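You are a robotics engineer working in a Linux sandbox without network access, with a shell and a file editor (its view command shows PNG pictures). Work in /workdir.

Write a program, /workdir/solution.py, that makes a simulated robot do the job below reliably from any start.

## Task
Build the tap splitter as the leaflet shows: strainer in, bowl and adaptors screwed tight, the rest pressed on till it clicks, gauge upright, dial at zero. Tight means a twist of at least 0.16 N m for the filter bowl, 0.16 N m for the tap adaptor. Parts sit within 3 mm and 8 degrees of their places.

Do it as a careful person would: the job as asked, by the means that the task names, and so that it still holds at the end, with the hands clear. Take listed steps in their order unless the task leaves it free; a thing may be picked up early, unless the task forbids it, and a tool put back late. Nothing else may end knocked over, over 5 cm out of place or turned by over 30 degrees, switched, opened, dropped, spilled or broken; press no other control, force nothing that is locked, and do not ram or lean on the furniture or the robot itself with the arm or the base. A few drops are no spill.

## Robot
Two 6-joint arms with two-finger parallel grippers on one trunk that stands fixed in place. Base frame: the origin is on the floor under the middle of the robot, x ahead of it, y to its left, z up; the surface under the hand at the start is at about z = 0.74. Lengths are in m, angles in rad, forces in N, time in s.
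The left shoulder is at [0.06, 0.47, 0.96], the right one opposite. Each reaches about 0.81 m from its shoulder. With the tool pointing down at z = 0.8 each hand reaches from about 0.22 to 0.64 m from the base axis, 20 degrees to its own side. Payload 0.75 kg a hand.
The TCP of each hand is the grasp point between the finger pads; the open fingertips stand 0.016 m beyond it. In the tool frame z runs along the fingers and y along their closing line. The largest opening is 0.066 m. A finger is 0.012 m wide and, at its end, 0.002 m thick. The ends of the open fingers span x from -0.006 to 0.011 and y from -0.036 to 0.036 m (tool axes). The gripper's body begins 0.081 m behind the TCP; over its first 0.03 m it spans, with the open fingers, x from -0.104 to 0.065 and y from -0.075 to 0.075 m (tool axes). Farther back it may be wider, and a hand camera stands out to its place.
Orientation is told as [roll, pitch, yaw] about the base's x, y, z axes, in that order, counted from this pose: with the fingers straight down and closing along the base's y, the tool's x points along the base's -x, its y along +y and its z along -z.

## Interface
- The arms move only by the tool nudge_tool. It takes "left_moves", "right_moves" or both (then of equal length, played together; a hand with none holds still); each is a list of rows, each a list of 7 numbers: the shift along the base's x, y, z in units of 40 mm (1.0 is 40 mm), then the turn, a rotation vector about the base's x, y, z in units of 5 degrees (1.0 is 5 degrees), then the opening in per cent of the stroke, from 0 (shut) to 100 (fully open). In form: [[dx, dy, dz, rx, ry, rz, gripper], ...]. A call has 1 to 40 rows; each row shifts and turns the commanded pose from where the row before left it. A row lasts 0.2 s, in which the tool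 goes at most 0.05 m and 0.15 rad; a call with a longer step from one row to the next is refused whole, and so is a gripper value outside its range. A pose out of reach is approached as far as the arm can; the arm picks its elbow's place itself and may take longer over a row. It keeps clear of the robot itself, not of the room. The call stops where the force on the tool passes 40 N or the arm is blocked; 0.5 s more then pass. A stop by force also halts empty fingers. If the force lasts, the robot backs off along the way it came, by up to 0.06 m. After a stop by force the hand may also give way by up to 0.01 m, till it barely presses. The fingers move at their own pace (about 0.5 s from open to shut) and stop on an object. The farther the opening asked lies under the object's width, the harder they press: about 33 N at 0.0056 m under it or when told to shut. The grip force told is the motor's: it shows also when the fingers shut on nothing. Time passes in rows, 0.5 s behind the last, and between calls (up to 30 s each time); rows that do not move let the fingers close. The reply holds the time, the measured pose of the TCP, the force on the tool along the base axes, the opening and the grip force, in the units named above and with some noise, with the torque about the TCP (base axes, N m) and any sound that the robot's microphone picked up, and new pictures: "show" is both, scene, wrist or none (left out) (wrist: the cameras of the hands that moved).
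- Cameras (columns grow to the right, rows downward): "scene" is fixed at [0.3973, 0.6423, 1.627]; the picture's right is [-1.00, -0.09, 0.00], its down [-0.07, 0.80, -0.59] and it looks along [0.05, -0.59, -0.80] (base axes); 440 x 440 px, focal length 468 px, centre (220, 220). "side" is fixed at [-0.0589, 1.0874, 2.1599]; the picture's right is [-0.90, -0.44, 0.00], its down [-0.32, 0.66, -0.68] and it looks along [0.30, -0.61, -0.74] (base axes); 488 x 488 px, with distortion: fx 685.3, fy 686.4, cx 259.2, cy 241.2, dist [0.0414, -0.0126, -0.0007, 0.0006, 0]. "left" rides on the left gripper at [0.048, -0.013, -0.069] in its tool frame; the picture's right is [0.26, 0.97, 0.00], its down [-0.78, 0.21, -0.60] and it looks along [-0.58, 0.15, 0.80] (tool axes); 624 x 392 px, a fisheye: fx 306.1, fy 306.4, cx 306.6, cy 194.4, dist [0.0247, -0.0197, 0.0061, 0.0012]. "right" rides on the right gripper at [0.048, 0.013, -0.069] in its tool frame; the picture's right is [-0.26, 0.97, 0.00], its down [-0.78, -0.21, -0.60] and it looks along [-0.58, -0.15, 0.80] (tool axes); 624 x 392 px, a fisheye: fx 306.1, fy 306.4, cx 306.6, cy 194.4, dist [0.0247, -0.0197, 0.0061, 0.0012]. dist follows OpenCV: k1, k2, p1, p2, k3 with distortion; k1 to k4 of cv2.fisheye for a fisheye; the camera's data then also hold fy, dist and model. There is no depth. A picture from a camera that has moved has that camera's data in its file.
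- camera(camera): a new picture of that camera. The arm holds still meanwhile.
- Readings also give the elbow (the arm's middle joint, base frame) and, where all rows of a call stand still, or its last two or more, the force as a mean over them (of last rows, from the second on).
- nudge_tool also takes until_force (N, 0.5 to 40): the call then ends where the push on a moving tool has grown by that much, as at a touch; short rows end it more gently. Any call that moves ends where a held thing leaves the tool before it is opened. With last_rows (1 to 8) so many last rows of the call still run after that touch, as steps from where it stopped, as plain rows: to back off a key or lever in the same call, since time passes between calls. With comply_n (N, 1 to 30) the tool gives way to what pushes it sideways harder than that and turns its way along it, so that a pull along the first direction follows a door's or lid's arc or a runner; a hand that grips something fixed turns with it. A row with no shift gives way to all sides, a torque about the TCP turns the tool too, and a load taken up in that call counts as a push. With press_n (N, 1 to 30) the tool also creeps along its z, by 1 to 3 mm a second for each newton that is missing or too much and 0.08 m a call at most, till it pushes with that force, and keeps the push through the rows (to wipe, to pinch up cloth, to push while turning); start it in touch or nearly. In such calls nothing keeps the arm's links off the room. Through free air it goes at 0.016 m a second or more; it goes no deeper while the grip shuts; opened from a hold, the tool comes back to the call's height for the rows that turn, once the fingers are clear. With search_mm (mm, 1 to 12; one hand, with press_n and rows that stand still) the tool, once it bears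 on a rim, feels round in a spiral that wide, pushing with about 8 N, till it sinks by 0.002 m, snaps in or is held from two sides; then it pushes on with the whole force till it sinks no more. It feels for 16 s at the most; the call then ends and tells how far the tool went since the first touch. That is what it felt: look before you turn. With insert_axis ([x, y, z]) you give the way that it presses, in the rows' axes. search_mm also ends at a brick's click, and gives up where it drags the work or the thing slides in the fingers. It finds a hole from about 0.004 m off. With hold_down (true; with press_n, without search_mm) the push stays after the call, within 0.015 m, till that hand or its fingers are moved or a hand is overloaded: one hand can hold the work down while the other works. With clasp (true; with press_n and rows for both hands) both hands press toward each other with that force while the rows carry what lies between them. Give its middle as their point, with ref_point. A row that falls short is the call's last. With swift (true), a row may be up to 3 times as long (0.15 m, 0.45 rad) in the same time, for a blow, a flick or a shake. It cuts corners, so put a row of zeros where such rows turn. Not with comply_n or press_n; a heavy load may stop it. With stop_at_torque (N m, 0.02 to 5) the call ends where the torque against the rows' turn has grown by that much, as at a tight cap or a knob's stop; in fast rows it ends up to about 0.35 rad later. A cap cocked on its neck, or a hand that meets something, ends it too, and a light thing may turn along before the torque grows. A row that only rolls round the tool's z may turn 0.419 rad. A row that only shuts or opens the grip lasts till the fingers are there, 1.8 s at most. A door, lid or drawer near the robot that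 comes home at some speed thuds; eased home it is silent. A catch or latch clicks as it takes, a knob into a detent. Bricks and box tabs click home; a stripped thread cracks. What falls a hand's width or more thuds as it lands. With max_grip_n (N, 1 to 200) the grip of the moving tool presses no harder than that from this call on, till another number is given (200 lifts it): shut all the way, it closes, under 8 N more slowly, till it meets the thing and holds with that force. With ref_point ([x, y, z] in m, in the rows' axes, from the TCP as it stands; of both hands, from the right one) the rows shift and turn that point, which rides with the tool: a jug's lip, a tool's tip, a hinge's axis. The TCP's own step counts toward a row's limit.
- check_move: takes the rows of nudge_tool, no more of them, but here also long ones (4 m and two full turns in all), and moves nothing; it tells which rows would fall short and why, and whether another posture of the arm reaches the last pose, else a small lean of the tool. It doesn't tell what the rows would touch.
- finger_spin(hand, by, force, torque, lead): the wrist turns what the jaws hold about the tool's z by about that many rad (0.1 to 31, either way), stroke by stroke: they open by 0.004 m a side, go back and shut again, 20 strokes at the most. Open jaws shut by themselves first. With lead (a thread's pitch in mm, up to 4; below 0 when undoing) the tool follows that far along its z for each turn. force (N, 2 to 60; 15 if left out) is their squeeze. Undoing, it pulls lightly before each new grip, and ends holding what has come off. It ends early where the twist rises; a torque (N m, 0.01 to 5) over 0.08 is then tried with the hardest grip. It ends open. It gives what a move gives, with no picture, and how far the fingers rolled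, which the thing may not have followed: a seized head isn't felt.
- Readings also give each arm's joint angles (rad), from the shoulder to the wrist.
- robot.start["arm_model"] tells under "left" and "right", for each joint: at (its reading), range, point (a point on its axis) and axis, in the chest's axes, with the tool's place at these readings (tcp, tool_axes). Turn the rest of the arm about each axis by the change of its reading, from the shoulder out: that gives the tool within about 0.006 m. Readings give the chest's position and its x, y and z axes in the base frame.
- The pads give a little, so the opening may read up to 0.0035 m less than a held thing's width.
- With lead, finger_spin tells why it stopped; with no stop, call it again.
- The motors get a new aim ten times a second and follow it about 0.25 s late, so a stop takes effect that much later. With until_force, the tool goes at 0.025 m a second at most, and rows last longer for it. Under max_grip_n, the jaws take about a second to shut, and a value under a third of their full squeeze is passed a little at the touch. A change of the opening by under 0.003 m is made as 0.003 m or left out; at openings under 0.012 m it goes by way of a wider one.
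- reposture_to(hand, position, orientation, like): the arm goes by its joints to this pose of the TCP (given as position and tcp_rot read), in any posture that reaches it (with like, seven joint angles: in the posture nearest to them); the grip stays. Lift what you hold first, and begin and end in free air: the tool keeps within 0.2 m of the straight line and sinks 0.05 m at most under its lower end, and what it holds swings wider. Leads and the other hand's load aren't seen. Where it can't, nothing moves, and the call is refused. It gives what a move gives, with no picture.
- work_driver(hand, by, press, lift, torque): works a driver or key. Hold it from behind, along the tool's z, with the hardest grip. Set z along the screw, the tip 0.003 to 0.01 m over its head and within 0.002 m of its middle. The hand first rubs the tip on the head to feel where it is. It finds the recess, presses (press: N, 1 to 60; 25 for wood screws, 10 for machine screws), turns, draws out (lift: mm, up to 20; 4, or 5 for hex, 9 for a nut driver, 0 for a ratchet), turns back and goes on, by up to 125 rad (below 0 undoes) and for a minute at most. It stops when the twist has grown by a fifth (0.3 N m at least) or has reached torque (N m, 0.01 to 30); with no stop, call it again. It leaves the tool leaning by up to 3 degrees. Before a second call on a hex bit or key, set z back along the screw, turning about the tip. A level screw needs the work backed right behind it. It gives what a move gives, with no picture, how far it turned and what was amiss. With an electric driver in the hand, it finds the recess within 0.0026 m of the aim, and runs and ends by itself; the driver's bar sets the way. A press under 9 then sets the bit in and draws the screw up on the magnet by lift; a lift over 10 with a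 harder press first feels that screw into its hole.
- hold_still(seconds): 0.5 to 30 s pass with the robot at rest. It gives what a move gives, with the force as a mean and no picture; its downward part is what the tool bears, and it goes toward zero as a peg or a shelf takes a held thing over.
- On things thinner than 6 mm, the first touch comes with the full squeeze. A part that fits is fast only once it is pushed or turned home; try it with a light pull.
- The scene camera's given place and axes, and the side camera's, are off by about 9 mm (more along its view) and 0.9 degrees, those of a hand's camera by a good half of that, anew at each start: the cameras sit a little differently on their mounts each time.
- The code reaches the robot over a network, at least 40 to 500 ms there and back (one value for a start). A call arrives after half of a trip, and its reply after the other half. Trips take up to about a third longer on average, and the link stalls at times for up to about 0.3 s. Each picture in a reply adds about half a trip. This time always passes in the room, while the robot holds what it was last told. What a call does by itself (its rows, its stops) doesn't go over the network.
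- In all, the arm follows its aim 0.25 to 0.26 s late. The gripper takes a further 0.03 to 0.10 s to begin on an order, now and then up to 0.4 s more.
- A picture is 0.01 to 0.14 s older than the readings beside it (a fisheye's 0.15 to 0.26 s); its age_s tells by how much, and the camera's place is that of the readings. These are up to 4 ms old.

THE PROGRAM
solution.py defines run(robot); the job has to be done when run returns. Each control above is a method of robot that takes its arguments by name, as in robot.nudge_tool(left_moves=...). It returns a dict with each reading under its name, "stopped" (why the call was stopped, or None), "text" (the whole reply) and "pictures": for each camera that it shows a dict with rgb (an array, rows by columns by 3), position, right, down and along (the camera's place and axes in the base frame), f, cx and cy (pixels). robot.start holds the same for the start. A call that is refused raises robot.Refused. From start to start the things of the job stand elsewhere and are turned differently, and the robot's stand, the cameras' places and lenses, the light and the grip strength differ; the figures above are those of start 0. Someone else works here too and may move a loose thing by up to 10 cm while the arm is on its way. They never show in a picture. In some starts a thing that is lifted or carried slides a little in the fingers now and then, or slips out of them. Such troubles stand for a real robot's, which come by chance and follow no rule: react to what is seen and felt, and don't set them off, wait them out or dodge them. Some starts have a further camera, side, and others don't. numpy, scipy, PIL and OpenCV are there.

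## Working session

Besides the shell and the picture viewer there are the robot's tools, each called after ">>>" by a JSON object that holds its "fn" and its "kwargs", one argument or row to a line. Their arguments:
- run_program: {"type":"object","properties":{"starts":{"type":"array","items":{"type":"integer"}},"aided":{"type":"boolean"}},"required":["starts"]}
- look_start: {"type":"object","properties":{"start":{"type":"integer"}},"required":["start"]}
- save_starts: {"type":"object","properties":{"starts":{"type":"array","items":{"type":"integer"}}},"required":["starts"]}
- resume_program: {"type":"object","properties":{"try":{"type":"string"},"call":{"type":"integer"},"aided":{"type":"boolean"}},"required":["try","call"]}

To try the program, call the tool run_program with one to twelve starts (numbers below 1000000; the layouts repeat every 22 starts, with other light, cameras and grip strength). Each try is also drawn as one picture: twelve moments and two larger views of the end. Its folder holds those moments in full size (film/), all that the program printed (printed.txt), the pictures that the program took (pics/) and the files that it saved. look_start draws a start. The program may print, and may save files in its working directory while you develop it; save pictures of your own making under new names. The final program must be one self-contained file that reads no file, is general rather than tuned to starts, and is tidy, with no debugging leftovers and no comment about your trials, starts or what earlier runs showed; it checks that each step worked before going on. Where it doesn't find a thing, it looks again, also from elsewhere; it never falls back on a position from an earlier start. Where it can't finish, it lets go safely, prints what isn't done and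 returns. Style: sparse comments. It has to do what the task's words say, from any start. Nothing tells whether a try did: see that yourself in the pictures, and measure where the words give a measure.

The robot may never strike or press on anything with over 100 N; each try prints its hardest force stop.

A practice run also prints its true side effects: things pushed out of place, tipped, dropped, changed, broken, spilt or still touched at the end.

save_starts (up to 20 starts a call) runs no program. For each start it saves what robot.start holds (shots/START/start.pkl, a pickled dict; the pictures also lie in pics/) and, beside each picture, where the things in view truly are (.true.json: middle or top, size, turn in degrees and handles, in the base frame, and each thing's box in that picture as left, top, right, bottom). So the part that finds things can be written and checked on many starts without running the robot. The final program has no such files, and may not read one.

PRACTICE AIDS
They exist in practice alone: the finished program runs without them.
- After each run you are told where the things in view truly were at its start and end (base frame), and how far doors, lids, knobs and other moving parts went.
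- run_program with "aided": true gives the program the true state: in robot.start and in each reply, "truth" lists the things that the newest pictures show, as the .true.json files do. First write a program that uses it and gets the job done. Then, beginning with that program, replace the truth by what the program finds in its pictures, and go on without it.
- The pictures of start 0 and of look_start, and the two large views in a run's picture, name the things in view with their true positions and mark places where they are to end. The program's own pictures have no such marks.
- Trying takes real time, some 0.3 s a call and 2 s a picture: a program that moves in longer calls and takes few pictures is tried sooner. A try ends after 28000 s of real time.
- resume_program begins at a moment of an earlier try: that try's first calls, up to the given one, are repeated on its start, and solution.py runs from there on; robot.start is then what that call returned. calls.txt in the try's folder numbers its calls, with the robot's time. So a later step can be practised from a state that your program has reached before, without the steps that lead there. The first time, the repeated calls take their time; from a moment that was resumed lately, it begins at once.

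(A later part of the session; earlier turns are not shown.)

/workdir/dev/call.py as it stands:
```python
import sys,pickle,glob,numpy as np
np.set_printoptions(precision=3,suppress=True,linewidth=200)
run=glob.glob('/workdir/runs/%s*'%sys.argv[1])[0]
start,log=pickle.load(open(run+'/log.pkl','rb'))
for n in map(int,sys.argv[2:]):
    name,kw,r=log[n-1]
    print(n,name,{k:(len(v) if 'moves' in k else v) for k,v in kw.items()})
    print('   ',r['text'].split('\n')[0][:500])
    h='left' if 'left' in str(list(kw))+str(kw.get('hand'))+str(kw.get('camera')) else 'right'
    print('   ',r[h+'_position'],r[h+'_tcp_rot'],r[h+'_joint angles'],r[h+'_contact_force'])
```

```bash
cd /workdir; grep -n "^[0-9]* [0-9]* handle" runs/031_start0/dbg.txt | head -1; awk '/^[0-9]+ [0-9]+ handle/{f=1} f' runs/031_start0/dbg.txt | grep -v "settle\|relocate\|grip \|board\|checkpoint" | uniq -f2 | cut -c1-150 | sed 's/T\[\([-0-9. ]*\) \([0-9.]*\)\]/z\2/' | head -150
```

```text
236:443 1171 handle 4.6 [('left' 22 10)]
443 1171 handle 4.6 [('left' 22 10)]
453 1188   in hand [0.2 -0.1 -0.3 1.1 0.4 -4.] [0.46 0.46] z0.798 d[6.7 -3.0 -0.2] tilt 1/0 yaw 8/-172
455 1193   in hand [-0. 0. -0. 0.4 0.1 0.5] [0.44 0.41] z0.835 d[5.1 -2.4 1.0] tilt 0/1 yaw 89/-90
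457 1195   in hand [0. -0.1 -0.1 0.3 0.1 0.1] [0.45 0.42] z0.815 d[5.1 -2.2 1.3] tilt 1/1 yaw 89/-90
459 1197    at [0.8 0.5 7.9 -0.1 0.1 -0.1] F[6 -5 11] Tz-0.14 o16.5 z0.807 d[4.7 -3.1 0.7] tilt 0/0 yaw 89/-90
461 1198    at [0.8 0.4 7.9 -0.2 0.1 -0.2] F[-18 16 8] Tz-0.17 o16.5 z0.807 d[4.7 -2.2 0.7] tilt 0/0 yaw 89/-90
463 1200    at [-0.4 0.6 1.5 -0. 0.6 -0.1] F[10 -9 12] Tz-0.15 o16.5 z0.8 d[4.4 -2.1 1.2] tilt 1/3 yaw 89/-89
464 1201     ! None heard: snap
465 1201    at [-0.1 0.5 -0.2 -0.1 0.6 -0.2] F[0 -1 15] Tz-0.20 o16.5 z0.799 d[4.7 -2.2 0.5] tilt 1/1 yaw 89/-89
469 1205   inspect handle [0.1 0.6 1.1 0.3 1.2 0.8] 0.49 z0.799 d[4.9 -2.4 1.5] tilt 1/0 yaw 90/-89
469 1205 handle 8.8 [('left' 0 11) ('right' 15 11)]
476 1219   in hand [0.3 -0.1 -1. 0.4 0.2 -0.5] [0.54 0.5] z0.801 d[6.6 -2.5 0.1] tilt 0/0 yaw 62/-118
480 1232   set down [0.7 0.4 1.6 0. 0.2 0.2] 0.2
483 1236 handle 2.9 [('right' 15 11)]
493 1257   in hand [2.3 0.2 -0.8 -3.4 0.2 5.2] [0.46 0.48] z0.804 d[5.1 -2.2 1.6] tilt 2/1 yaw 114/-66
495 1260   in hand [0.3 0.1 -1.4 -0.5 0.2 2.5] [0.51 0.47] z0.834 d[5.5 -1.3 1.6] tilt 0/2 yaw 87/-93
498 1263   in hand [0.2 0. -0.3 0.1 0.2 0.3] [0.49 0.45] z0.817 d[5.9 -0.6 1.0] tilt 0/2 yaw 89/-90
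500 1265    at [1. -0. 8.8 0.1 -0. -0.1] F[9 5 14] Tz0.15 o15.6 z0.807 d[5.6 -1.2 1.2] tilt 0/3 yaw 89/-90
503 1268   in hand [0.1 0. -0.2 0.2 0.1 0.2] [0.5 0.47] z0.845 d[5.9 -0.4 1.6] tilt 1/3 yaw 89/-90
508 1275   in hand [0. -0. -0. 0.2 0.1 0.2] [0.5 0.46] z0.814 d[6.0 -1.4 1.6] tilt 0/2 yaw 89/-90
510 1277    at [0.3 0.2 4. 0.1 -0.2 0.2] F[3 2 4] Tz0.02 o15.6 z0.802 d[6.0 -1.3 1.6] tilt 0/2 yaw 90/-90
513 1279    at [0.5 -0. 2. 0.1 -0.3 0.] F[8 5 12] Tz0.06 o15.6 z0.8 d[6.2 -1.4 1.7] tilt 0/2 yaw 89/-90
515 1280    at [0.6 0.2 2. 0.1 -0.3 0.1] F[-14 -11 11] Tz0.03 o15.6 z0.8 d[6.3 -1.2 1.6] tilt 0/2 yaw 90/-90
517 1281    at [0.5 -0.5 2.3 -0. -0.4 0.2] F[6 5 23] Tz-0.03 o15.6 z0.8 d[6.2 -1.9 2.0] tilt 0/2 yaw 90/-90
519 1283    at [0.6 -0.5 2.2 0.1 -0.4 0.4] F[7 5 23] Tz0.04 o15.6 z0.8 d[6.2 -1.9 1.8] tilt 0/2 yaw 90/-90
521 1284    at [0.9 -0.4 2.1 0.1 -0.4 0.3] F[2 2 34] Tz0.03 o15.6 z0.8 d[6.5 -1.8 1.8] tilt 0/2 yaw 90/-90
522 1286     ! row 3 (right hand): the force on the tool passed its limit at 43 N (the rea
523 1286    at [0.5 0.1 1.8 0.1 -0.3 0.4] F[15 12 4] Tz0.07 o15.6 z0.8 d[6.1 -1.3 1.4] tilt 0/2 yaw 90/-90
525 1287    at [1. -0.4 2. 0.4 -0.6 0.4] F[8 5 35] Tz0.11 o15.6 z0.8 d[6.6 -1.8 1.7] tilt 1/2 yaw 90/-90
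526 1288     ! row 3 (right hand): the force on the tool passed its limit at 49 N (the rea
527 1288    at [0.5 0.3 2. 0.5 -0.9 0.3] F[-10 -6 0] Tz-0.08 o15.6 z0.8 d[6.1 -1.1 1.7] tilt 1/2 yaw 90/-90
532 1292   inspect handle [-0. 0.3 1.6 -1.3 -1.4 -1.6] 0.49 z0.8 d[5.3 -1.0 1.1] tilt 1/0 yaw 88/-92
532 1292 handle 2.7 [('right' 15 11)]
541 1314   in hand [2.3 0.3 -1.6 0.5 -0.1 -1.9] [0.53 0.49] z0.86 d[4.5 -1.3 1.0] tilt 2/2 yaw 90/-89
543 1315   in hand [0.2 0.1 -0.4 0.2 -0.1 0.] [0.54 0.49] z0.837 d[5.0 -1.5 1.7] tilt 0/2 yaw 90/-90
545 1317   in hand [0. -0. -0.1 0.1 -0.1 0.1] [0.53 0.49] z0.819 d[5.2 -1.8 1.0] tilt 0/1 yaw 89/-90
547 1320    at [1.1 0.2 8.1 0.1 -0.2 -0.2] F[7 9 14] Tz-0.11 o42.9 z0.807 d[6.0 -1.5 1.0] tilt 0/1 yaw 89/-90
550 1322   in hand [0. -0. -0. 0.1 -0. 0.1] [0.53 0.49] z0.844 d[5.1 -1.8 -0.3] tilt 1/1 yaw 90/-90
553 1326   in hand [-0. -0. 0. 0. 0. 0.] [0.53 0.49] z0.816 d[5.5 -1.6 1.5] tilt 0/1 yaw 89/-90
555 1328    at [0.1 -0.1 2.7 0.1 -0.1 0.2] F[1 2 4] Tz0.00 o42.9 z0.801 d[5.3 -1.6 1.6] tilt 0/1 yaw 90/-90
558 1329    at [-0. -0.6 1.3 -0.1 -0.1 0.1] F[-11 -12 8] Tz0.04 o42.9 z0.8 d[5.2 -2.1 1.2] tilt 0/1 yaw 90/-90
560 1331    at [0.1 -1. 1.4 -0.3 -0.3 0.2] F[7 8 17] Tz0.10 o42.9 z0.8 d[5.3 -2.5 1.4] tilt 0/1 yaw 90/-90
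562 1332    at [0.1 -0.8 1.2 -0.5 -0.4 0.3] F[4 4 18] Tz-0.03 o42.9 z0.8 d[5.3 -2.3 1.2] tilt 1/0 yaw 90/-90
563 1333     ! None heard: snap
564 1333    at [0.3 -0.6 0.3 -0.4 -0.5 0.2] F[5 4 24] Tz-0.09 o42.9 z0.799 d[5.5 -2.1 1.4] tilt 1/0 yaw 90/-90
568 1338   inspect handle [-0.2 0.4 0.9 -1.4 1.3 0.1] 0.49 z0.799 d[5.2 -1.5 1.8] tilt 1/0 yaw 90/-90
568 1338 handle 7.6 [('left' 7 10) ('right' 0 11)]
577 1358   in hand [-0. -0.1 -0.4 -0.4 0.2 0.4] [0.5 0.46] z0.801 d[6.4 -3.9 -0.5] tilt 0/0 yaw 47/-132
582 1370   set down [1.7 -0.5 1.9 -0.3 -0.2 0.2] 0.3
585 1373 handle 1.3 [('right' 0 11)]
593 1390   in hand [0.5 0.2 -0.8 -0.2 0.3 -0.4] [0.57 0.53] z0.804 d[5.3 -1.7 1.7] tilt 1/0 yaw 0/-180
596 1400   in hand [0. 0. -0.1 -0.2 0.2 -0.1] [0.55 0.51] z0.837 d[5.5 -1.3 1.6] tilt 0/1 yaw -90/90
598 1402   in hand [0. 0. -0. -0. 0.1 -0.1] [0.54 0.5] z0.818 d[5.9 -1.6 0.8] tilt 0/1 yaw -90/90
600 1404    at [0.5 0.7 8.6 0.1 -0.3 -0.2] F[10 8 14] Tz0.03 o42.9 z0.807 d[5.5 -1.7 0.9] tilt 0/1 yaw -90/89
603 1407   in hand [-0. -0. 0. -0.1 0.1 0.] [0.56 0.52] z0.843 d[6.3 -0.8 0.8] tilt 1/1 yaw -90/89
605 1409   in hand [0. 0. -0. -0. 0. -0.1] [0.53 0.49] z0.819 d[5.5 -1.3 0.9] tilt 0/1 yaw -90/90
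607 1411    at [0.2 0. 4.3 0.2 -0.2 -0.2] F[4 2 4] Tz0.00 o42.9 z0.803 d[5.4 -1.3 0.8] tilt 0/1 yaw -90/89
610 1412    at [0.6 -0.4 1.5 0.2 -0.3 -0.4] F[2 1 11] Tz0.05 o42.9 z0.8 d[5.8 -1.7 1.0] tilt 0/1 yaw -90/89
612 1414    at [0.7 -0.6 1.5 0.1 -0.3 -0.4] F[2 3 12] Tz-0.04 o42.9 z0.8 d[5.9 -1.9 1.0] tilt 0/1 yaw -90/89
614 1415    at [0.9 -0.3 1.2 0.2 -0.3 -0.5] F[7 5 20] Tz0.09 o42.9 z0.799 d[6.1 -1.7 1.7] tilt 0/1 yaw -90/89
615 1416     ! None heard: snap
616 1416    at [1. -0.1 0.4 0.1 -0.3 -0.5] F[-11 -10 23] Tz0.04 o42.9 z0.799 d[6.2 -1.5 0.9] tilt 0/1 yaw -90/89
620 1420   inspect handle [-0.1 0.5 0.2 0.3 0.9 -1.1] 0.46 z0.799 d[5.6 -1.0 0.4] tilt 1/0 yaw -91/89
620 1420 gauge 8.2 [('left' 0 22) ('right' 15 22)]
627 1437 ## Trouble: the gauge left the fingers
629 1440 gauge 0 []
666 1524 stock [('dial' [0.591 0.259 0.749] 0.63) ('gauge' [0.52 0.378 0.754] 0.63) ('sprinkler' [0.605 -0.344 0.762] 0.62) ('nozzle' [0.393 -0.313 0.
666 1524 gauge 8.2 [('left' 0 22) ('right' 15 22)]
676 1553   in hand [0.2 -0.1 0.2 -0.1 -0.3 0.3] [0.7 0.65] z0.802 d[6.4 -3.1 -1.2] tilt 0/0 yaw -11/-11
680 1562   set down [1.3 0.5 1.7 0.1 0. 0.] 0.1
683 1565 gauge 2.9 [('right' 15 22)]
692 1583   in hand [1. 0.3 -0. 0.3 -0.7 -0.1] [0.72 0.68] z0.809 d[4.8 -1.7 1.1] tilt 1/0 yaw 0/0
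695 1593   in hand [-0.3 0. 2.3 0.2 -0.8 -1.9] [0.69 0.66] z0.851 d[5.5 -1.5 1.3] tilt 1/1 yaw -88/-88
698 1597   in hand [-0. -0. 0.1 0.1 -0.4 -0.] [0.7 0.66] z0.832 d[4.7 -1.5 0.6] tilt 0/0 yaw -89/-90
700 1599    at [-0.2 -0.4 3.2 0.2 0. -0.1] F[6 4 4] Tz-0.03 o42.0 z0.814 d[4.9 -1.8 1.0] tilt 0/0 yaw -90/-90
702 1600    at [0.3 -0.1 1.4 0. -0. -0.1] F[-10 -8 7] Tz0.03 o42.0 z0.812 d[5.4 -1.7 1.2] tilt 0/1 yaw -90/-90
704 1602    at [0. -0.8 1.4 -0.2 -0.1 0.] F[18 16 20] Tz-0.01 o42.0 z0.812 d[5.1 -2.4 1.2] tilt 0/1 yaw -90/-90
706 1603    at [0.6 0.2 1.3 0.1 -0.3 0.] F[-10 -10 14] Tz-0.03 o42.0 z0.812 d[5.7 -1.3 1.1] tilt 0/1 yaw -90/-90
707 1604     ! None heard: snap
708 1604    at [0.3 -0.5 0.8 -0.1 -0.3 -0.1] F[8 8 28] Tz0.00 o42.0 z0.811 d[5.5 -2.1 1.6] tilt 0/0 yaw -90/-90
712 1609   inspect gauge [-0.2 -0.6 0.4 -1.6 0.5 0.1] 0.67 z0.811 d[5.0 -1.6 0.8] tilt 1/0 yaw -90/-90
712 1609 dial 7.8 [('left' 15 10)]
721 1628   in hand [-1.2 -0. 0.2 -0.1 0. 0.2] [0.67 0.63] z0.8 d[6.5 -3.4 0.0] tilt 1/0 yaw -3/-3
723 1633   in hand [-0.1 0. 0. -0. -0.2 0.1] [0.65 0.61] z0.859 d[5.4 -2.3 0.1] tilt 2/2 yaw -90/-90
723 1633 ## Trouble: the dial sits too far off in the fingers
726 1640   in hand [-0. 0. 0.1 -0. 0. 0.] [0.43 0.39] z0.809 d[4.9 -2.4 0.9] tilt 1/1 yaw 159/160
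729 1645   set down [-0.1 2.5 0.5 0.4 0.3 -0.1] 0.5
732 1649 dial 6.2 [('left' 15 10)]
741 1665   in hand [0.5 0. 0.1 -0.1 -0. 0.2] [0.71 0.67] z0.799 d[5.6 -2.2 0.5] tilt 0/0 yaw 159/160
743 1674   in hand [-0.1 0. 1.4 -0. -0.6 1.] [0.61 0.59] z0.843 d[5.0 -2.7 0.0] tilt 1/3 yaw -91/-91
747 1679   in hand [-0. -0. 0. 0.1 -0.4 0.1] [0.6 0.57] z0.821 d[5.5 -3.0 0.7] tilt 0/2 yaw -89/-90
749 1681    at [1.4 0.6 9.4 0.4 -0.4 0.2] F[3 -2 15] Tz0.00 o40.3 z0.813 d[5.9 -3.2 -0.5] tilt 1/2 yaw -89/-90
751 1683    at [1.3 0.5 9.5 0.3 -0.5 0.2] F[-16 13 6] Tz-0.06 o40.3 z0.813 d[5.9 -3.3 -0.4] tilt 1/2 yaw -89/-90
753 1684    at [-1. 0.5 4. 0.2 -0.5 0.] F[19 -17 9] Tz0.01 o40.3 z0.807 d[4.6 -2.4 0.1] tilt 1/0 yaw -90/-90
755 1685    at [-0.8 0.1 2. 0.1 -0.5 0.] F[-6 6 16] Tz0.10 o40.3 z0.805 d[4.8 -2.8 0.1] tilt 0/0 yaw -90/-90
756 1687     ! None heard: snap
757 1687    at [-0.5 0.3 1.3 0.1 -0.5 0.] F[-8 7 24] Tz-0.10 o40.3 z0.804 d[5.1 -2.6 0.4] tilt 0/0 yaw -90/-90
761 1691   inspect dial [-0. -0. 4.6 -0.9 0.3 -0.1] 0.62 z0.804 d[5.6 -2.9 4.4] tilt 1/0 yaw -90/-90
761 1691 connector 12.5 [('right' 54 15) ('left' 15 37)]
769 1707   in hand [-0.2 0.2 -2.1 0. -0.3 -0.7] [0.57 0.53] z0.805 d[7.4 -0.4 -0.6] tilt 93/93 yaw 106/20
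772 1720   set down [-0.1 2. 1.6 0.1 0.1 0.4] 5.9
775 1723 connector 2.1 [('left' 15 37)]
778 1734    search [1.1 -2.3 0.2 -0.2 0. -0.] 0.38 z0.776 d[5.7 -2.8 1.5] tilt 0/0 yaw -164/-75
787 1748   in hand [-0.7 0. -0.5 0.1 -0.6 -0.4] [0.37 0.33 0.3 0.23 0.2 0.22] z0.827 d[5.0 -1.7 1.8] tilt 1/1 yaw -164/-75
789 1751   in hand [0.1 -0. 0. 0. 0.1 -0.1] [0.41 0.37] z0.895 d[4.8 -1.6 1.8] tilt 0/0 yaw -179/-91
793 1756   in hand [-0. 0. 0. -0. -0. 0.2] [0.38 0.34 0.26 0.31 0.25 0.15] z0.872 d[5.4 -2.5 1.3] tilt 0/1 yaw 179/-91
795 1759    at [1. 0. 17. -0. -0.2 0.1] F[4 -6 5] Tz0.02 o26.4 z0.86 d[5.4 -1.8 1.3] tilt 0/1 yaw 179/-91
797 1760    at [1.1 -0.1 14.6 0.1 -0.2 0.1] F[-3 5 8] Tz0.05 o26.4 z0.858 d[5.5 -1.9 0.9] tilt 0/1 yaw 179/-91
799 1762    at [0.1 0.9 7.7 0.3 0.1 -0.] F[-2 2 10] Tz-0.02 o26.4 z0.851 d[5.4 -1.9 1.0] tilt 0/1 yaw 179/-91
801 1763    at [-0.1 1.7 5. 0.3 0.1 -0.] F[15 -18 23] Tz0.09 o26.4 z0.848 d[5.2 -2.0 1.3] tilt 0/2 yaw 179/-91
802 1764     ! None heard: snap
803 1764    at [0.2 1. 1.4 0.3 0.4 -0.] F[-8 9 18] Tz0.06 o26.4 z0.844 d[5.5 -2.8 1.7] tilt 0/2 yaw 179/-91
807 1769   inspect connector [-0.4 0. 2.8 2.2 -0.1 -0.] 0.36 z0.844 d[4.1 -1.6 2.8] tilt 2/1 yaw 179/-91
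807 1769 sprinkler 1.2 [('right' 7 45)]
815 1786   in hand [0.6 0.1 -0.3 0.2 -0.1 0.6] [0.71 0.68] z0.82 d[5.7 -1.4 -2.7] tilt 0/0 yaw 0/-9
817 1789   in hand [0.1 0. 0.2 0. -0. 0.] [0.7 0.66] z0.89 d[4.9 -1.4 -0.6] tilt 0/0 yaw 29/20
820 1793   in hand [0. 0. -0. 0. -0. 0.] [0.69 0.65] z0.865 d[5.1 -2.4 -0.5] tilt 0/0 yaw 29/20
822 1795    at [0.2 0.4 15.1 -0.2 0.1 0.1] F[4 4 5] Tz-0.01 o44.0 z0.848 d[5.4 -1.8 -0.9] tilt 0/0 yaw 29/20
824 1796    at [-0. 0.5 13.7 -0.2 0.1 0.1] F[-1 0 8] Tz0.01 o44.0 z0.846 d[5.2 -1.7 -0.3] tilt 0/0 yaw 29/20
826 1797    at [-0. -0.1 7.4 -0.3 0.2 0.1] F[-2 -2 10] Tz0.00 o44.0 z0.84 d[5.1 -2.3 -0.7] tilt 0/0 yaw 29/20
828 1799    at [0.2 -0.6 5.6 -0.2 0.5 -0.1] F[8 6 22] Tz0.00 o44.0 z0.838 d[5.2 -2.8 -0.4] tilt 1/0 yaw 29/20
829 1800     ! None heard: snap
830 1800    at [0.3 -0.1 0.1 -0.3 0.6 -0.2] F[0 1 20] Tz0.07 o44.0 z0.833 d[5.2 -2.4 -1.0] tilt 1/0 yaw 29/20
834 1804   inspect sprinkler [1.3 -1.1 -1.5 -2.4 0.8 -0.] 0.7 z0.833 d[4.7 -2.2 -2.3] tilt 2/0 yaw 29/20
834 1804 nozzle 8.1 [('right' 46 40) ('right' 0 40)]
841 1820   in hand [0.2 0.2 -0.1 -0. -0.3 0.2] [0.54 0.5] z0.803 d[4.9 -0.2 0.2] tilt 95/95 yaw -173/106
844 1830   set down [1.9 -0.2 0.1 0.3 -0.1 -0.1] 6.2
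847 1833    search [-0.1 0.3 -0.6 0. -0.1 0.] 0.45 z0.777 d[5.7 -1.1 -0.6] tilt 0/0 yaw 29/119
847 1833 nozzle 0.4 [('right' 0 40)]
849 1838    search [-0.2 -0.3 -1.3 0.1 0. 0.] 0.34 z0.777 d[5.5 -1.5 -1.9] tilt 0/0 yaw 29/119
854 1844   in hand [0.1 0.2 -1.7 0.2 -0.5 0.] [0.44 0.4] z0.829 d[5.2 -1.4 -0.5] tilt 0/0 yaw 29/119
856 1848   in hand [0.1 0.1 -0.2 -0.1 -0.1 -0.] [0.39 0.35 0.29 0.23 0.28 0.14] z0.895 d[5.4 -1.5 0.8] tilt 0/0 yaw 74/164
859 1851   in hand [0. 0. -0.1 -0. -0.1 -0.] [0.39 0.35 0.29 0.27 0.23 0.12] z0.875 d[5.5 -1.6 1.1] tilt 0/0 yaw 74/164
861 1854    at [0.6 0.3 16.8 -0.1 0.2 -0.2] F[2 2 7] Tz0.02 o24.4 z0.86 d[5.6 -1.7 1.6] tilt 0/0 yaw 74/164
863 1855    at [0.4 -0.2 13.8 0. 0. -0.2] F[1 1 7] Tz0.00 o24.4 z0.857 d[5.4 -2.2 1.7] tilt 0/0 yaw 74/164
865 1856    at [0.6 -0. 9.7 -0.1 0.2 -0.3] F[1 1 10] Tz0.02 o24.4 z0.853 d[5.7 -2.0 1.5] tilt 0/0 yaw 74/164
867 1858    at [0.7 -0. 7.5 -0.1 0.2 -0.2] F[-3 -2 18] Tz0.00 o24.4 z0.851 d[5.8 -2.0 1.3] tilt 0/0 yaw 74/164
868 1859     ! None heard: snap
869 1859    at [0.5 -0.8 2. -0.5 0.5 -0.4] F[9 7 21] Tz0.00 o24.4 z0.845 d[5.5 -1.8 1.8] tilt 1/1 yaw 74/164
873 1863   inspect nozzle [-0. 0.2 0.3 1.1 0.1 -0.] 0.35 z0.845 d[5.2 -2.4 -0.2] tilt 1/1 yaw 74/164
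874 1867 ## The tap splitter is built.
874 1867 cpu 140
```

```bash
cd /workdir; grep -B14 -A8 -m1 "Trouble" runs/031_start3/dbg.txt | cut -c1-200
```

```text
242 650    settle r [0.7 0.5 0.4 0.1 -0. -0.2] [17 -35 26 33 4 48] [1 1 1 0 0 1] 0.49
244 653   grip [0.6 2.1 0.4 0.3 0. 0.2] 0.0311 0.0328 33.1
246 655   in hand [-1.3 0.1 -0.8 -0.3 -0.1 0.9] [0.52 0.48] T[0.333 -0.066 0.811] d[-0.7 -1.3 1.8] tilt 0/0 yaw -151/-61
248 658   in hand [0.7 -0. 0.7 -0.1 -2.1 0.5] [0.45 0.44] T[0.457 -0.006 0.858] d[0.0 -1.2 2.4] tilt 3/4 yaw -104/-13
248 658   board [-0.4 0.5 0.7 0.2 0.2 0.1] 0.74
249 660    settle r [4.8 3.7 2.5 -0.2 0.3 0.8] [3 -94 127 -4 74 17] [1 1 1 1 0 1] 0.61
250 662    settle r [1.3 -0.1 4.5 0.2 -0.1 0.2] [5 -73 97 -5 60 18] [1 1 1 1 0 1] 0.61
251 664    settle r [0.2 -0.6 0.7 0. 0. 0.2] [5 -71 92 -5 57 21] [1 1 1 1 0 1] 0.61
252 664   in hand [0. 0.1 -0.3 0.1 -0.6 -0.1] [0.52 0.48] T[0.45 -0.011 0.832] d[-0.4 -0.9 2.0] tilt 1/1 yaw -104/-13
252 664   board [0.1 0.5 0.3 0.3 0. 0.1] 0.68
254 666    at [0.9 1.3 12.5 0.4 -0.1 0.2] F[-20 -24 5] Tz-0.03 o31.1 T[0.451 -0.009 0.821] d[-0.1 -1.0 2.3] tilt 0/1 yaw -104/-13
257 669   in hand [-0. -0.1 -0. 0.1 -0.1 -0.2] [0.46 0.42] T[0.458 -0.003 0.897] d[0.6 -0.9 2.0] tilt 4/4 yaw -104/-13
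257 669   board [-0.2 0.5 0.8 0.2 0.2 0.1] 0.77
258 672    settle r [7.4 5.6 29.1 1.5 -1. 0.9] [5 -92 133 -5 83 19] [1 1 1 1 0 1] 0.61
258 672 ## Trouble: the arm did not get to its place
259 673     ! None right hand out of reach approached as far as the arm can: row 6 (row 6: the arm is stretched; short by 0.007 m and 0.0 rad)
262 677   in hand [-0.1 0. 0. -0. -0. 0.1] [0.52 0.48] T[0.337 -0.059 0.851] d[-0.0 -1.9 2.3] tilt 5/5 yaw -120/-29
263 679    settle r [6. 10. 34. 3.3 -2. 0.1] [0 -4 1 -3 2 4] [1 1 1 1 0 1] 0.49
263 679 ## Trouble: the arm did not get to its place
266 683   in hand [-0. 0. -0. -0. -0.1 0.] [0.52 0.48] T[0.334 -0.061 0.841] d[0.1 -1.6 2.5] tilt 4/4 yaw -119/-29
267 685    settle r [5.5 9.7 33.9 3.1 -2.1 0.2] [-2 -4 0 1 4 0] [1 1 1 1 0 1] 0.49
267 685 ## Trouble: the arm did not get to its place
270 688   in hand [0. 0. -0. 0. -0. -0.] [0.52 0.47] T[0.334 -0.06 0.841] d[-0.0 -2.5 2.1] tilt 4/4 yaw -120/-29
```

```bash
cd /workdir; awk '$1<246' runs/031_start3/dbg.txt | grep "settle r\|  ! \|^[0-9]* [0-9]* [a-z#]" | cut -c1-120 | tail -32; echo; grep "settle" runs/031_start0/dbg.txt | awk '{print}' | cut -d' ' -f6- | sed 's/\[[^]]*\] //' | awk 'NR%4==0' | cut -c1-60 | paste - - - | head -20
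```

```text
36 78 checkpoint 36
36 78 fetch handle [0.79 0.48 0.75] True
52 134 strainer 0.7 [('left' 0 44)]
76 162 checkpoint 76
76 162 bowl 8.0 [('left' 40 44) ('left' 0 30)]
90 190 bowl 0.7 [('left' 0 30)]
135 356     ! row 27 (left hand): the torque grew by the amount asked
137 358     ! row 4 (left hand): the torque grew by the amount asked
142 362 checkpoint 142
142 362 adaptor 10.4 [('right' 50 9) ('left' 0 9)]
147 378    settle r [1.8 0.9 -5.6 0.8 -0.9 0.2] [4 -29 -2 -55 -16 -75] [1 1 0 1 1 0] 0.37
148 380    settle r [1.1 -0.6 -1.9 -0.1 -0.4 -0.3] [3 -26 1 -63 -8 -77] [1 1 0 1 1 0] 0.37
149 382    settle r [1.4 0.1 -0.4 0.2 -0.4 0.2] [5 -27 -3 -56 -13 -78] [1 1 0 1 1 0] 0.37
155 396    settle r [3.8 2.9 4.9 -0.2 -1.4 0.6] [-1 -21 -21 39 -3 22] [1 1 0 1 0 0] 0.6
156 398    settle r [0.8 1.3 1.1 0.1 -0.2 0.2] [-1 -24 -22 33 0 19] [1 1 0 1 0 0] 0.6
160 402 adaptor 1.4 [('left' 0 9)]
163 415 adaptor 1.5 [('left' 0 9)]
210 585     ! row 24 (left hand): the torque grew by the amount asked
212 587     ! row 4 (left hand): the torque grew by the amount asked
217 592 checkpoint 217
217 592 adaptor 12.7 [('right' 50 9) ('right' 7 9)]
222 610    settle r [9.1 3.1 -0.2 0.1 -3.3 -0.] [-10 -50 -10 -98 -40 -111] [1 1 0 1 1 0] 0.38
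223 611    settle r [3. -1.1 -0.3 -0.5 -1.1 -0.3] [-9 -47 -7 -108 -32 -122] [1 1 0 1 1 0] 0.38
224 613    settle r [2.4 0. 0.4 -0.1 -0.4 -0.2] [-9 -47 -12 -109 -30 -119] [1 1 0 1 1 0] 0.38
225 615    settle r [0.4 -0.8 -0.8 -0.1 0. -0.1] [-7 -49 -10 -102 -31 -115] [1 1 0 1 1 0] 0.38
231 629    settle r [11. 6.2 12. 0.4 -2.4 0.9] [1 -31 -36 41 -6 22] [1 1 0 1 0 0] 0.48
232 631    settle r [3.2 1.8 3.4 0.1 -1. 0.7] [1 -32 -37 46 -6 19] [1 1 0 1 0 0] 0.48
233 633    settle r [1.4 0.9 0.6 0.2 -0.4 -0.2] [1 -33 -35 32 -8 9] [1 1 0 1 0 0] 0.48
237 638 adaptor 2.6 [('right' 7 9)]
240 647    settle r [7. 5.1 4.4 1.5 0.5 0.7] [16 -36 25 33 1 48] [1 1 1 0 0 1] 0.49
241 649    settle r [2.4 1. 2.6 0.4 0.3 0.4] [18 -34 26 36 5 57] [1 1 1 0 0 1] 0.49
242 650    settle r [0.7 0.5 0.4 0.1 -0. -0.2] [17 -35 26 33 4 48] [1 1 1 0 0 1] 0.49

settle l [0 2 1 4 8 6] [0 1 0 0 1 1] 0.47	settle l [0 -5 -2 1 -1 -1] [1 1 1 1 0 1] 0.57	settle l [-2 2 -11 0 -4 3] [1 1 1 1 0 0] 0.58
settle l [-6 1 -19 -1 -7 5] [1 1 1 1 0 0] 0.58	settle r [4 -31 12 -8 0 -13] [1 1 1 1 0 0] 0.36	settle l [-2 -1 4 6 -2 6] [1 1 0 1 0 0] 0.48
settle l [4 0 -13 0 -3 -3] [1 1 1 1 0 0] 0.6	settle l [1 -11 6 1 4 -3] [1 1 1 1 0 0] 0.6	settle l [-1 -9 3 2 2 3] [1 1 1 1 0 0] 0.6
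settle l [-4 -16 21 3 16 8] [1 1 1 1 0 0] 0.6	settle r [0 -26 1 -128 -2 -125] [0 1 0 0 0 1] 0.61	settle r [5 -18 -6 -2 -39 14] [1 1 1 1 0 1] 0.47
settle r [0 -19 -12 20 -26 8] [1 1 1 1 0 1] 0.56	settle r [-3 -16 -17 16 -30 2] [1 1 1 1 0 1] 0.56	settle r [2 -12 -19 16 -35 5] [1 1 1 1 0 1] 0.56
settle r [-1 -7 2 2 2 -3] [1 1 1 1 0 1] 0.46	settle r [0 -6 -5 3 2 0] [1 1 0 1 0 0] 0.38	settle r [3 -7 1 -2 0 4] [1 1 1 1 0 1] 0.51
settle l [1 2 -4 1 0 4] [0 1 1 0 0 1] 0.44	settle r [-1 -1 10 1 -4 -3] [1 1 0 1 0 0] 0.53	settle r [-1 -10 -4 3 1 -1] [1 1 1 1 0 0] 0.6
settle r [-1 -13 -1 3 -1 3] [1 1 1 1 0 0] 0.6	settle r [-1 -12 -2 2 0 0] [1 1 1 0 0 1] 0.59	settle l [-8 -7 4 -6 0 9] [1 1 1 1 0 0] 0.53
settle r [0 -8 4 -3 3 -2] [1 1 1 1 0 1] 0.55	settle l [-3 -15 28 -3 12 -9] [1 1 1 1 0 1] 0.46	settle r [-2 -6 -4 -2 1 -2] [1 1 0 1 0 0] 0.53
settle l [-5 -35 65 1 28 18] [1 1 1 1 0 0] 0.57	settle l [13 -4 7 -1 5 -13] [0 1 1 0 0 1] 0.47	settle l [-8 -19 36 3 24 20] [1 1 1 1 0 0] 0.62
settle l [-11 -4 3 7 -1 19] [1 1 1 1 0 0] 0.54	settle l [-13 -4 9 9 4 22] [1 1 1 1 0 0] 0.54	settle r [3 -7 4 -2 6 -2] [1 1 1 1 0 0] 0.55
settle r [2 -3 -11 13 2 12] [1 1 0 0 0 1] 0.46		
```

```bash
cd /workdir; awk '$1>=620 && $1<=630' runs/031_start0/dbg.txt | cut -c1-170; python3 dev/call.py 031_start0 626 627 | cut -c1-200; grep "twist" runs/031_start0/dbg.txt | sed -n '10,22p' | cut -c1-150; grep "total\|strokes" runs/031_start*/dbg.txt | cut -d: -f2 | paste -s
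```

```text
620 1420   inspect handle [-0.1 0.5 0.2 0.3 0.9 -1.1] 0.46 T[0.505 -0.13 0.799] d[5.6 -1.0 0.4] tilt 1/0 yaw -91/89
620 1420 checkpoint 620
620 1420 gauge 8.2 [('left' 0 22) ('right' 15 22)]
623 1430   relocate gauge [1.2 -0.5 -0.8 0.2 -0. -2.6] 0.7 T[0.583 0.342 0.755] d[6.6 -3.5 -0.4] tilt 0/0 yaw -8/-9
624 1432    settle l [5.5 2.3 3.3 0. -0.3 -0.2] [-6 -19 32 -1 17 -8] [1 1 1 1 0 1] 0.54
625 1434    settle l [0.8 0.2 -2. -0. 0.1 -0.1] [-5 -23 30 0 14 -9] [1 1 1 1 0 1] 0.54
627 1437   grip [1.9 0.8 1.2 0.1 -0.2 -0.3] 0.0 0.0442 25.7
627 1437 ## Trouble: the gauge left the fingers
629 1440 gauge 0 []
626 nudge_tool {'left_moves': 4}
    time_s: 1435.2
    [0.5865, 0.3467, 0.7726] [0.012, -0.009, 1.201] [0.234, 0.897, 0.0, 1.115, -0.01, 1.14, 1.438] [4.1, -1.0, 3.9]
627 nudge_tool {'left_moves': 2, 'max_grip_n': 200}
    time_s: 1436.6
    [0.5866, 0.3468, 0.7726] [0.012, -0.009, 1.201] [0.234, 0.897, 0.0, 1.115, -0.01, 1.14, 1.438] [2.3, -0.8, 3.9]
156 376    twist 7 [0.8 0.2 -2.9 -0.1 0.5 2.5] F[-7 2 0] Tz-0.05 o40.7 T[0.555 0.168 0.82] d[5.8 -3.0 1.1] tilt 0/0 yaw 165/-101
198 460    twist 75 [0.8 0.8 0.5 -0. -0.1 0.2] F[-19 19 7] Tz0.14 o31.0 T[0.45 0.01 0.815] d[4.6 -3.0 1.6] tilt 0/0 yaw 134/164
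207 483    twist 112 [1. 1.2 -0.6 0.2 0.2 -0.1] F[-19 20 6] Tz0.10 o31.7 T[0.45 0.01 0.815] d[4.6 -3.0 0.9] tilt 0/0 yaw 134/52
213 502    twist 112 [0.5 0.7 -0.8 0.2 0. -0.1] F[-20 19 3] Tz0.11 o31.0 T[0.45 0.01 0.814] d[4.6 -3.0 1.0] tilt 0/0 yaw 134/-61
218 520    twist 112 [0.5 0.1 0.6 -0.1 -0.1 0.] F[-14 12 4] Tz0.10 o31.5 T[0.45 0.01 0.813] d[4.6 -3.0 1.0] tilt 0/0 yaw 134/-175
223 538    twist 112 [0.7 0.8 -1.8 0.6 0. -0.2] F[-19 18 4] Tz0.09 o31.7 T[0.45 0.01 0.813] d[4.6 -3.0 0.0] tilt 0/0 yaw 134/70
228 556    twist 112 [0.3 0.6 -4.4 0.3 -0.1 -0.] F[-17 16 1] Tz0.09 o31.9 T[0.45 0.01 0.812] d[4.6 -3.0 0.1] tilt 0/0 yaw 134/-43
233 575    twist 112 [0.6 0.9 -0.1 0.1 0.1 0.2] F[-19 18 5] Tz0.12 o31.2 T[0.45 0.01 0.812] d[4.6 -3.0 -0.9] tilt 0/0 yaw 134/-154
238 592    twist 112 [-0.1 -0.9 2.2 -0.5 -0.3 0.8] F[-15 15 6] Tz0.12 o31.0 T[0.45 0.01 0.811] d[4.6 -3.0 -0.5] tilt 0/0 yaw 134/92
244 616    twist 112 [0.7 0.7 -2.4 0.1 -0.1 0.1] F[-18 16 2] Tz0.11 o31.7 T[0.45 0.01 0.811] d[4.6 -3.0 -0.5] tilt 0/0 yaw 134/-20
250 640    twist 112 [0.4 -0.7 0.8 -0. 0.2 1.3] F[-17 16 5] Tz0.42 o31.2 T[0.45 0.01 0.81] d[4.6 -3.0 0.5] tilt 0/0 yaw 134/-121
256 665    twist 112 [0.8 0.9 -1. 0.1 0.4 1.5] F[-18 17 4] Tz0.42 o31.2 T[0.45 0.01 0.81] d[4.6 -3.0 0.5] tilt 0/0 yaw 134/-121
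261 676    twist 0 [0.6 0.4 -0.7 -0.4 -0.1 -1.1] F[-12 18 -5] Tz-0.28 o31.7 T[0.45 0.01 0.81] d[4.6 -3.0 0.5] tilt 0/0 yaw 134/-121
103 205   strokes 10 142	156 376   total 1080	200 463   strokes 15 112	263 678   total 1200	322 792   strokes 0 315	351 918   total 1088	403 1010   strokes 0 322	439 1167   total 1118	110 232   strokes 0 315	138 358   total 1087	185 461   strokes 0 322	213 587   total 1095
```

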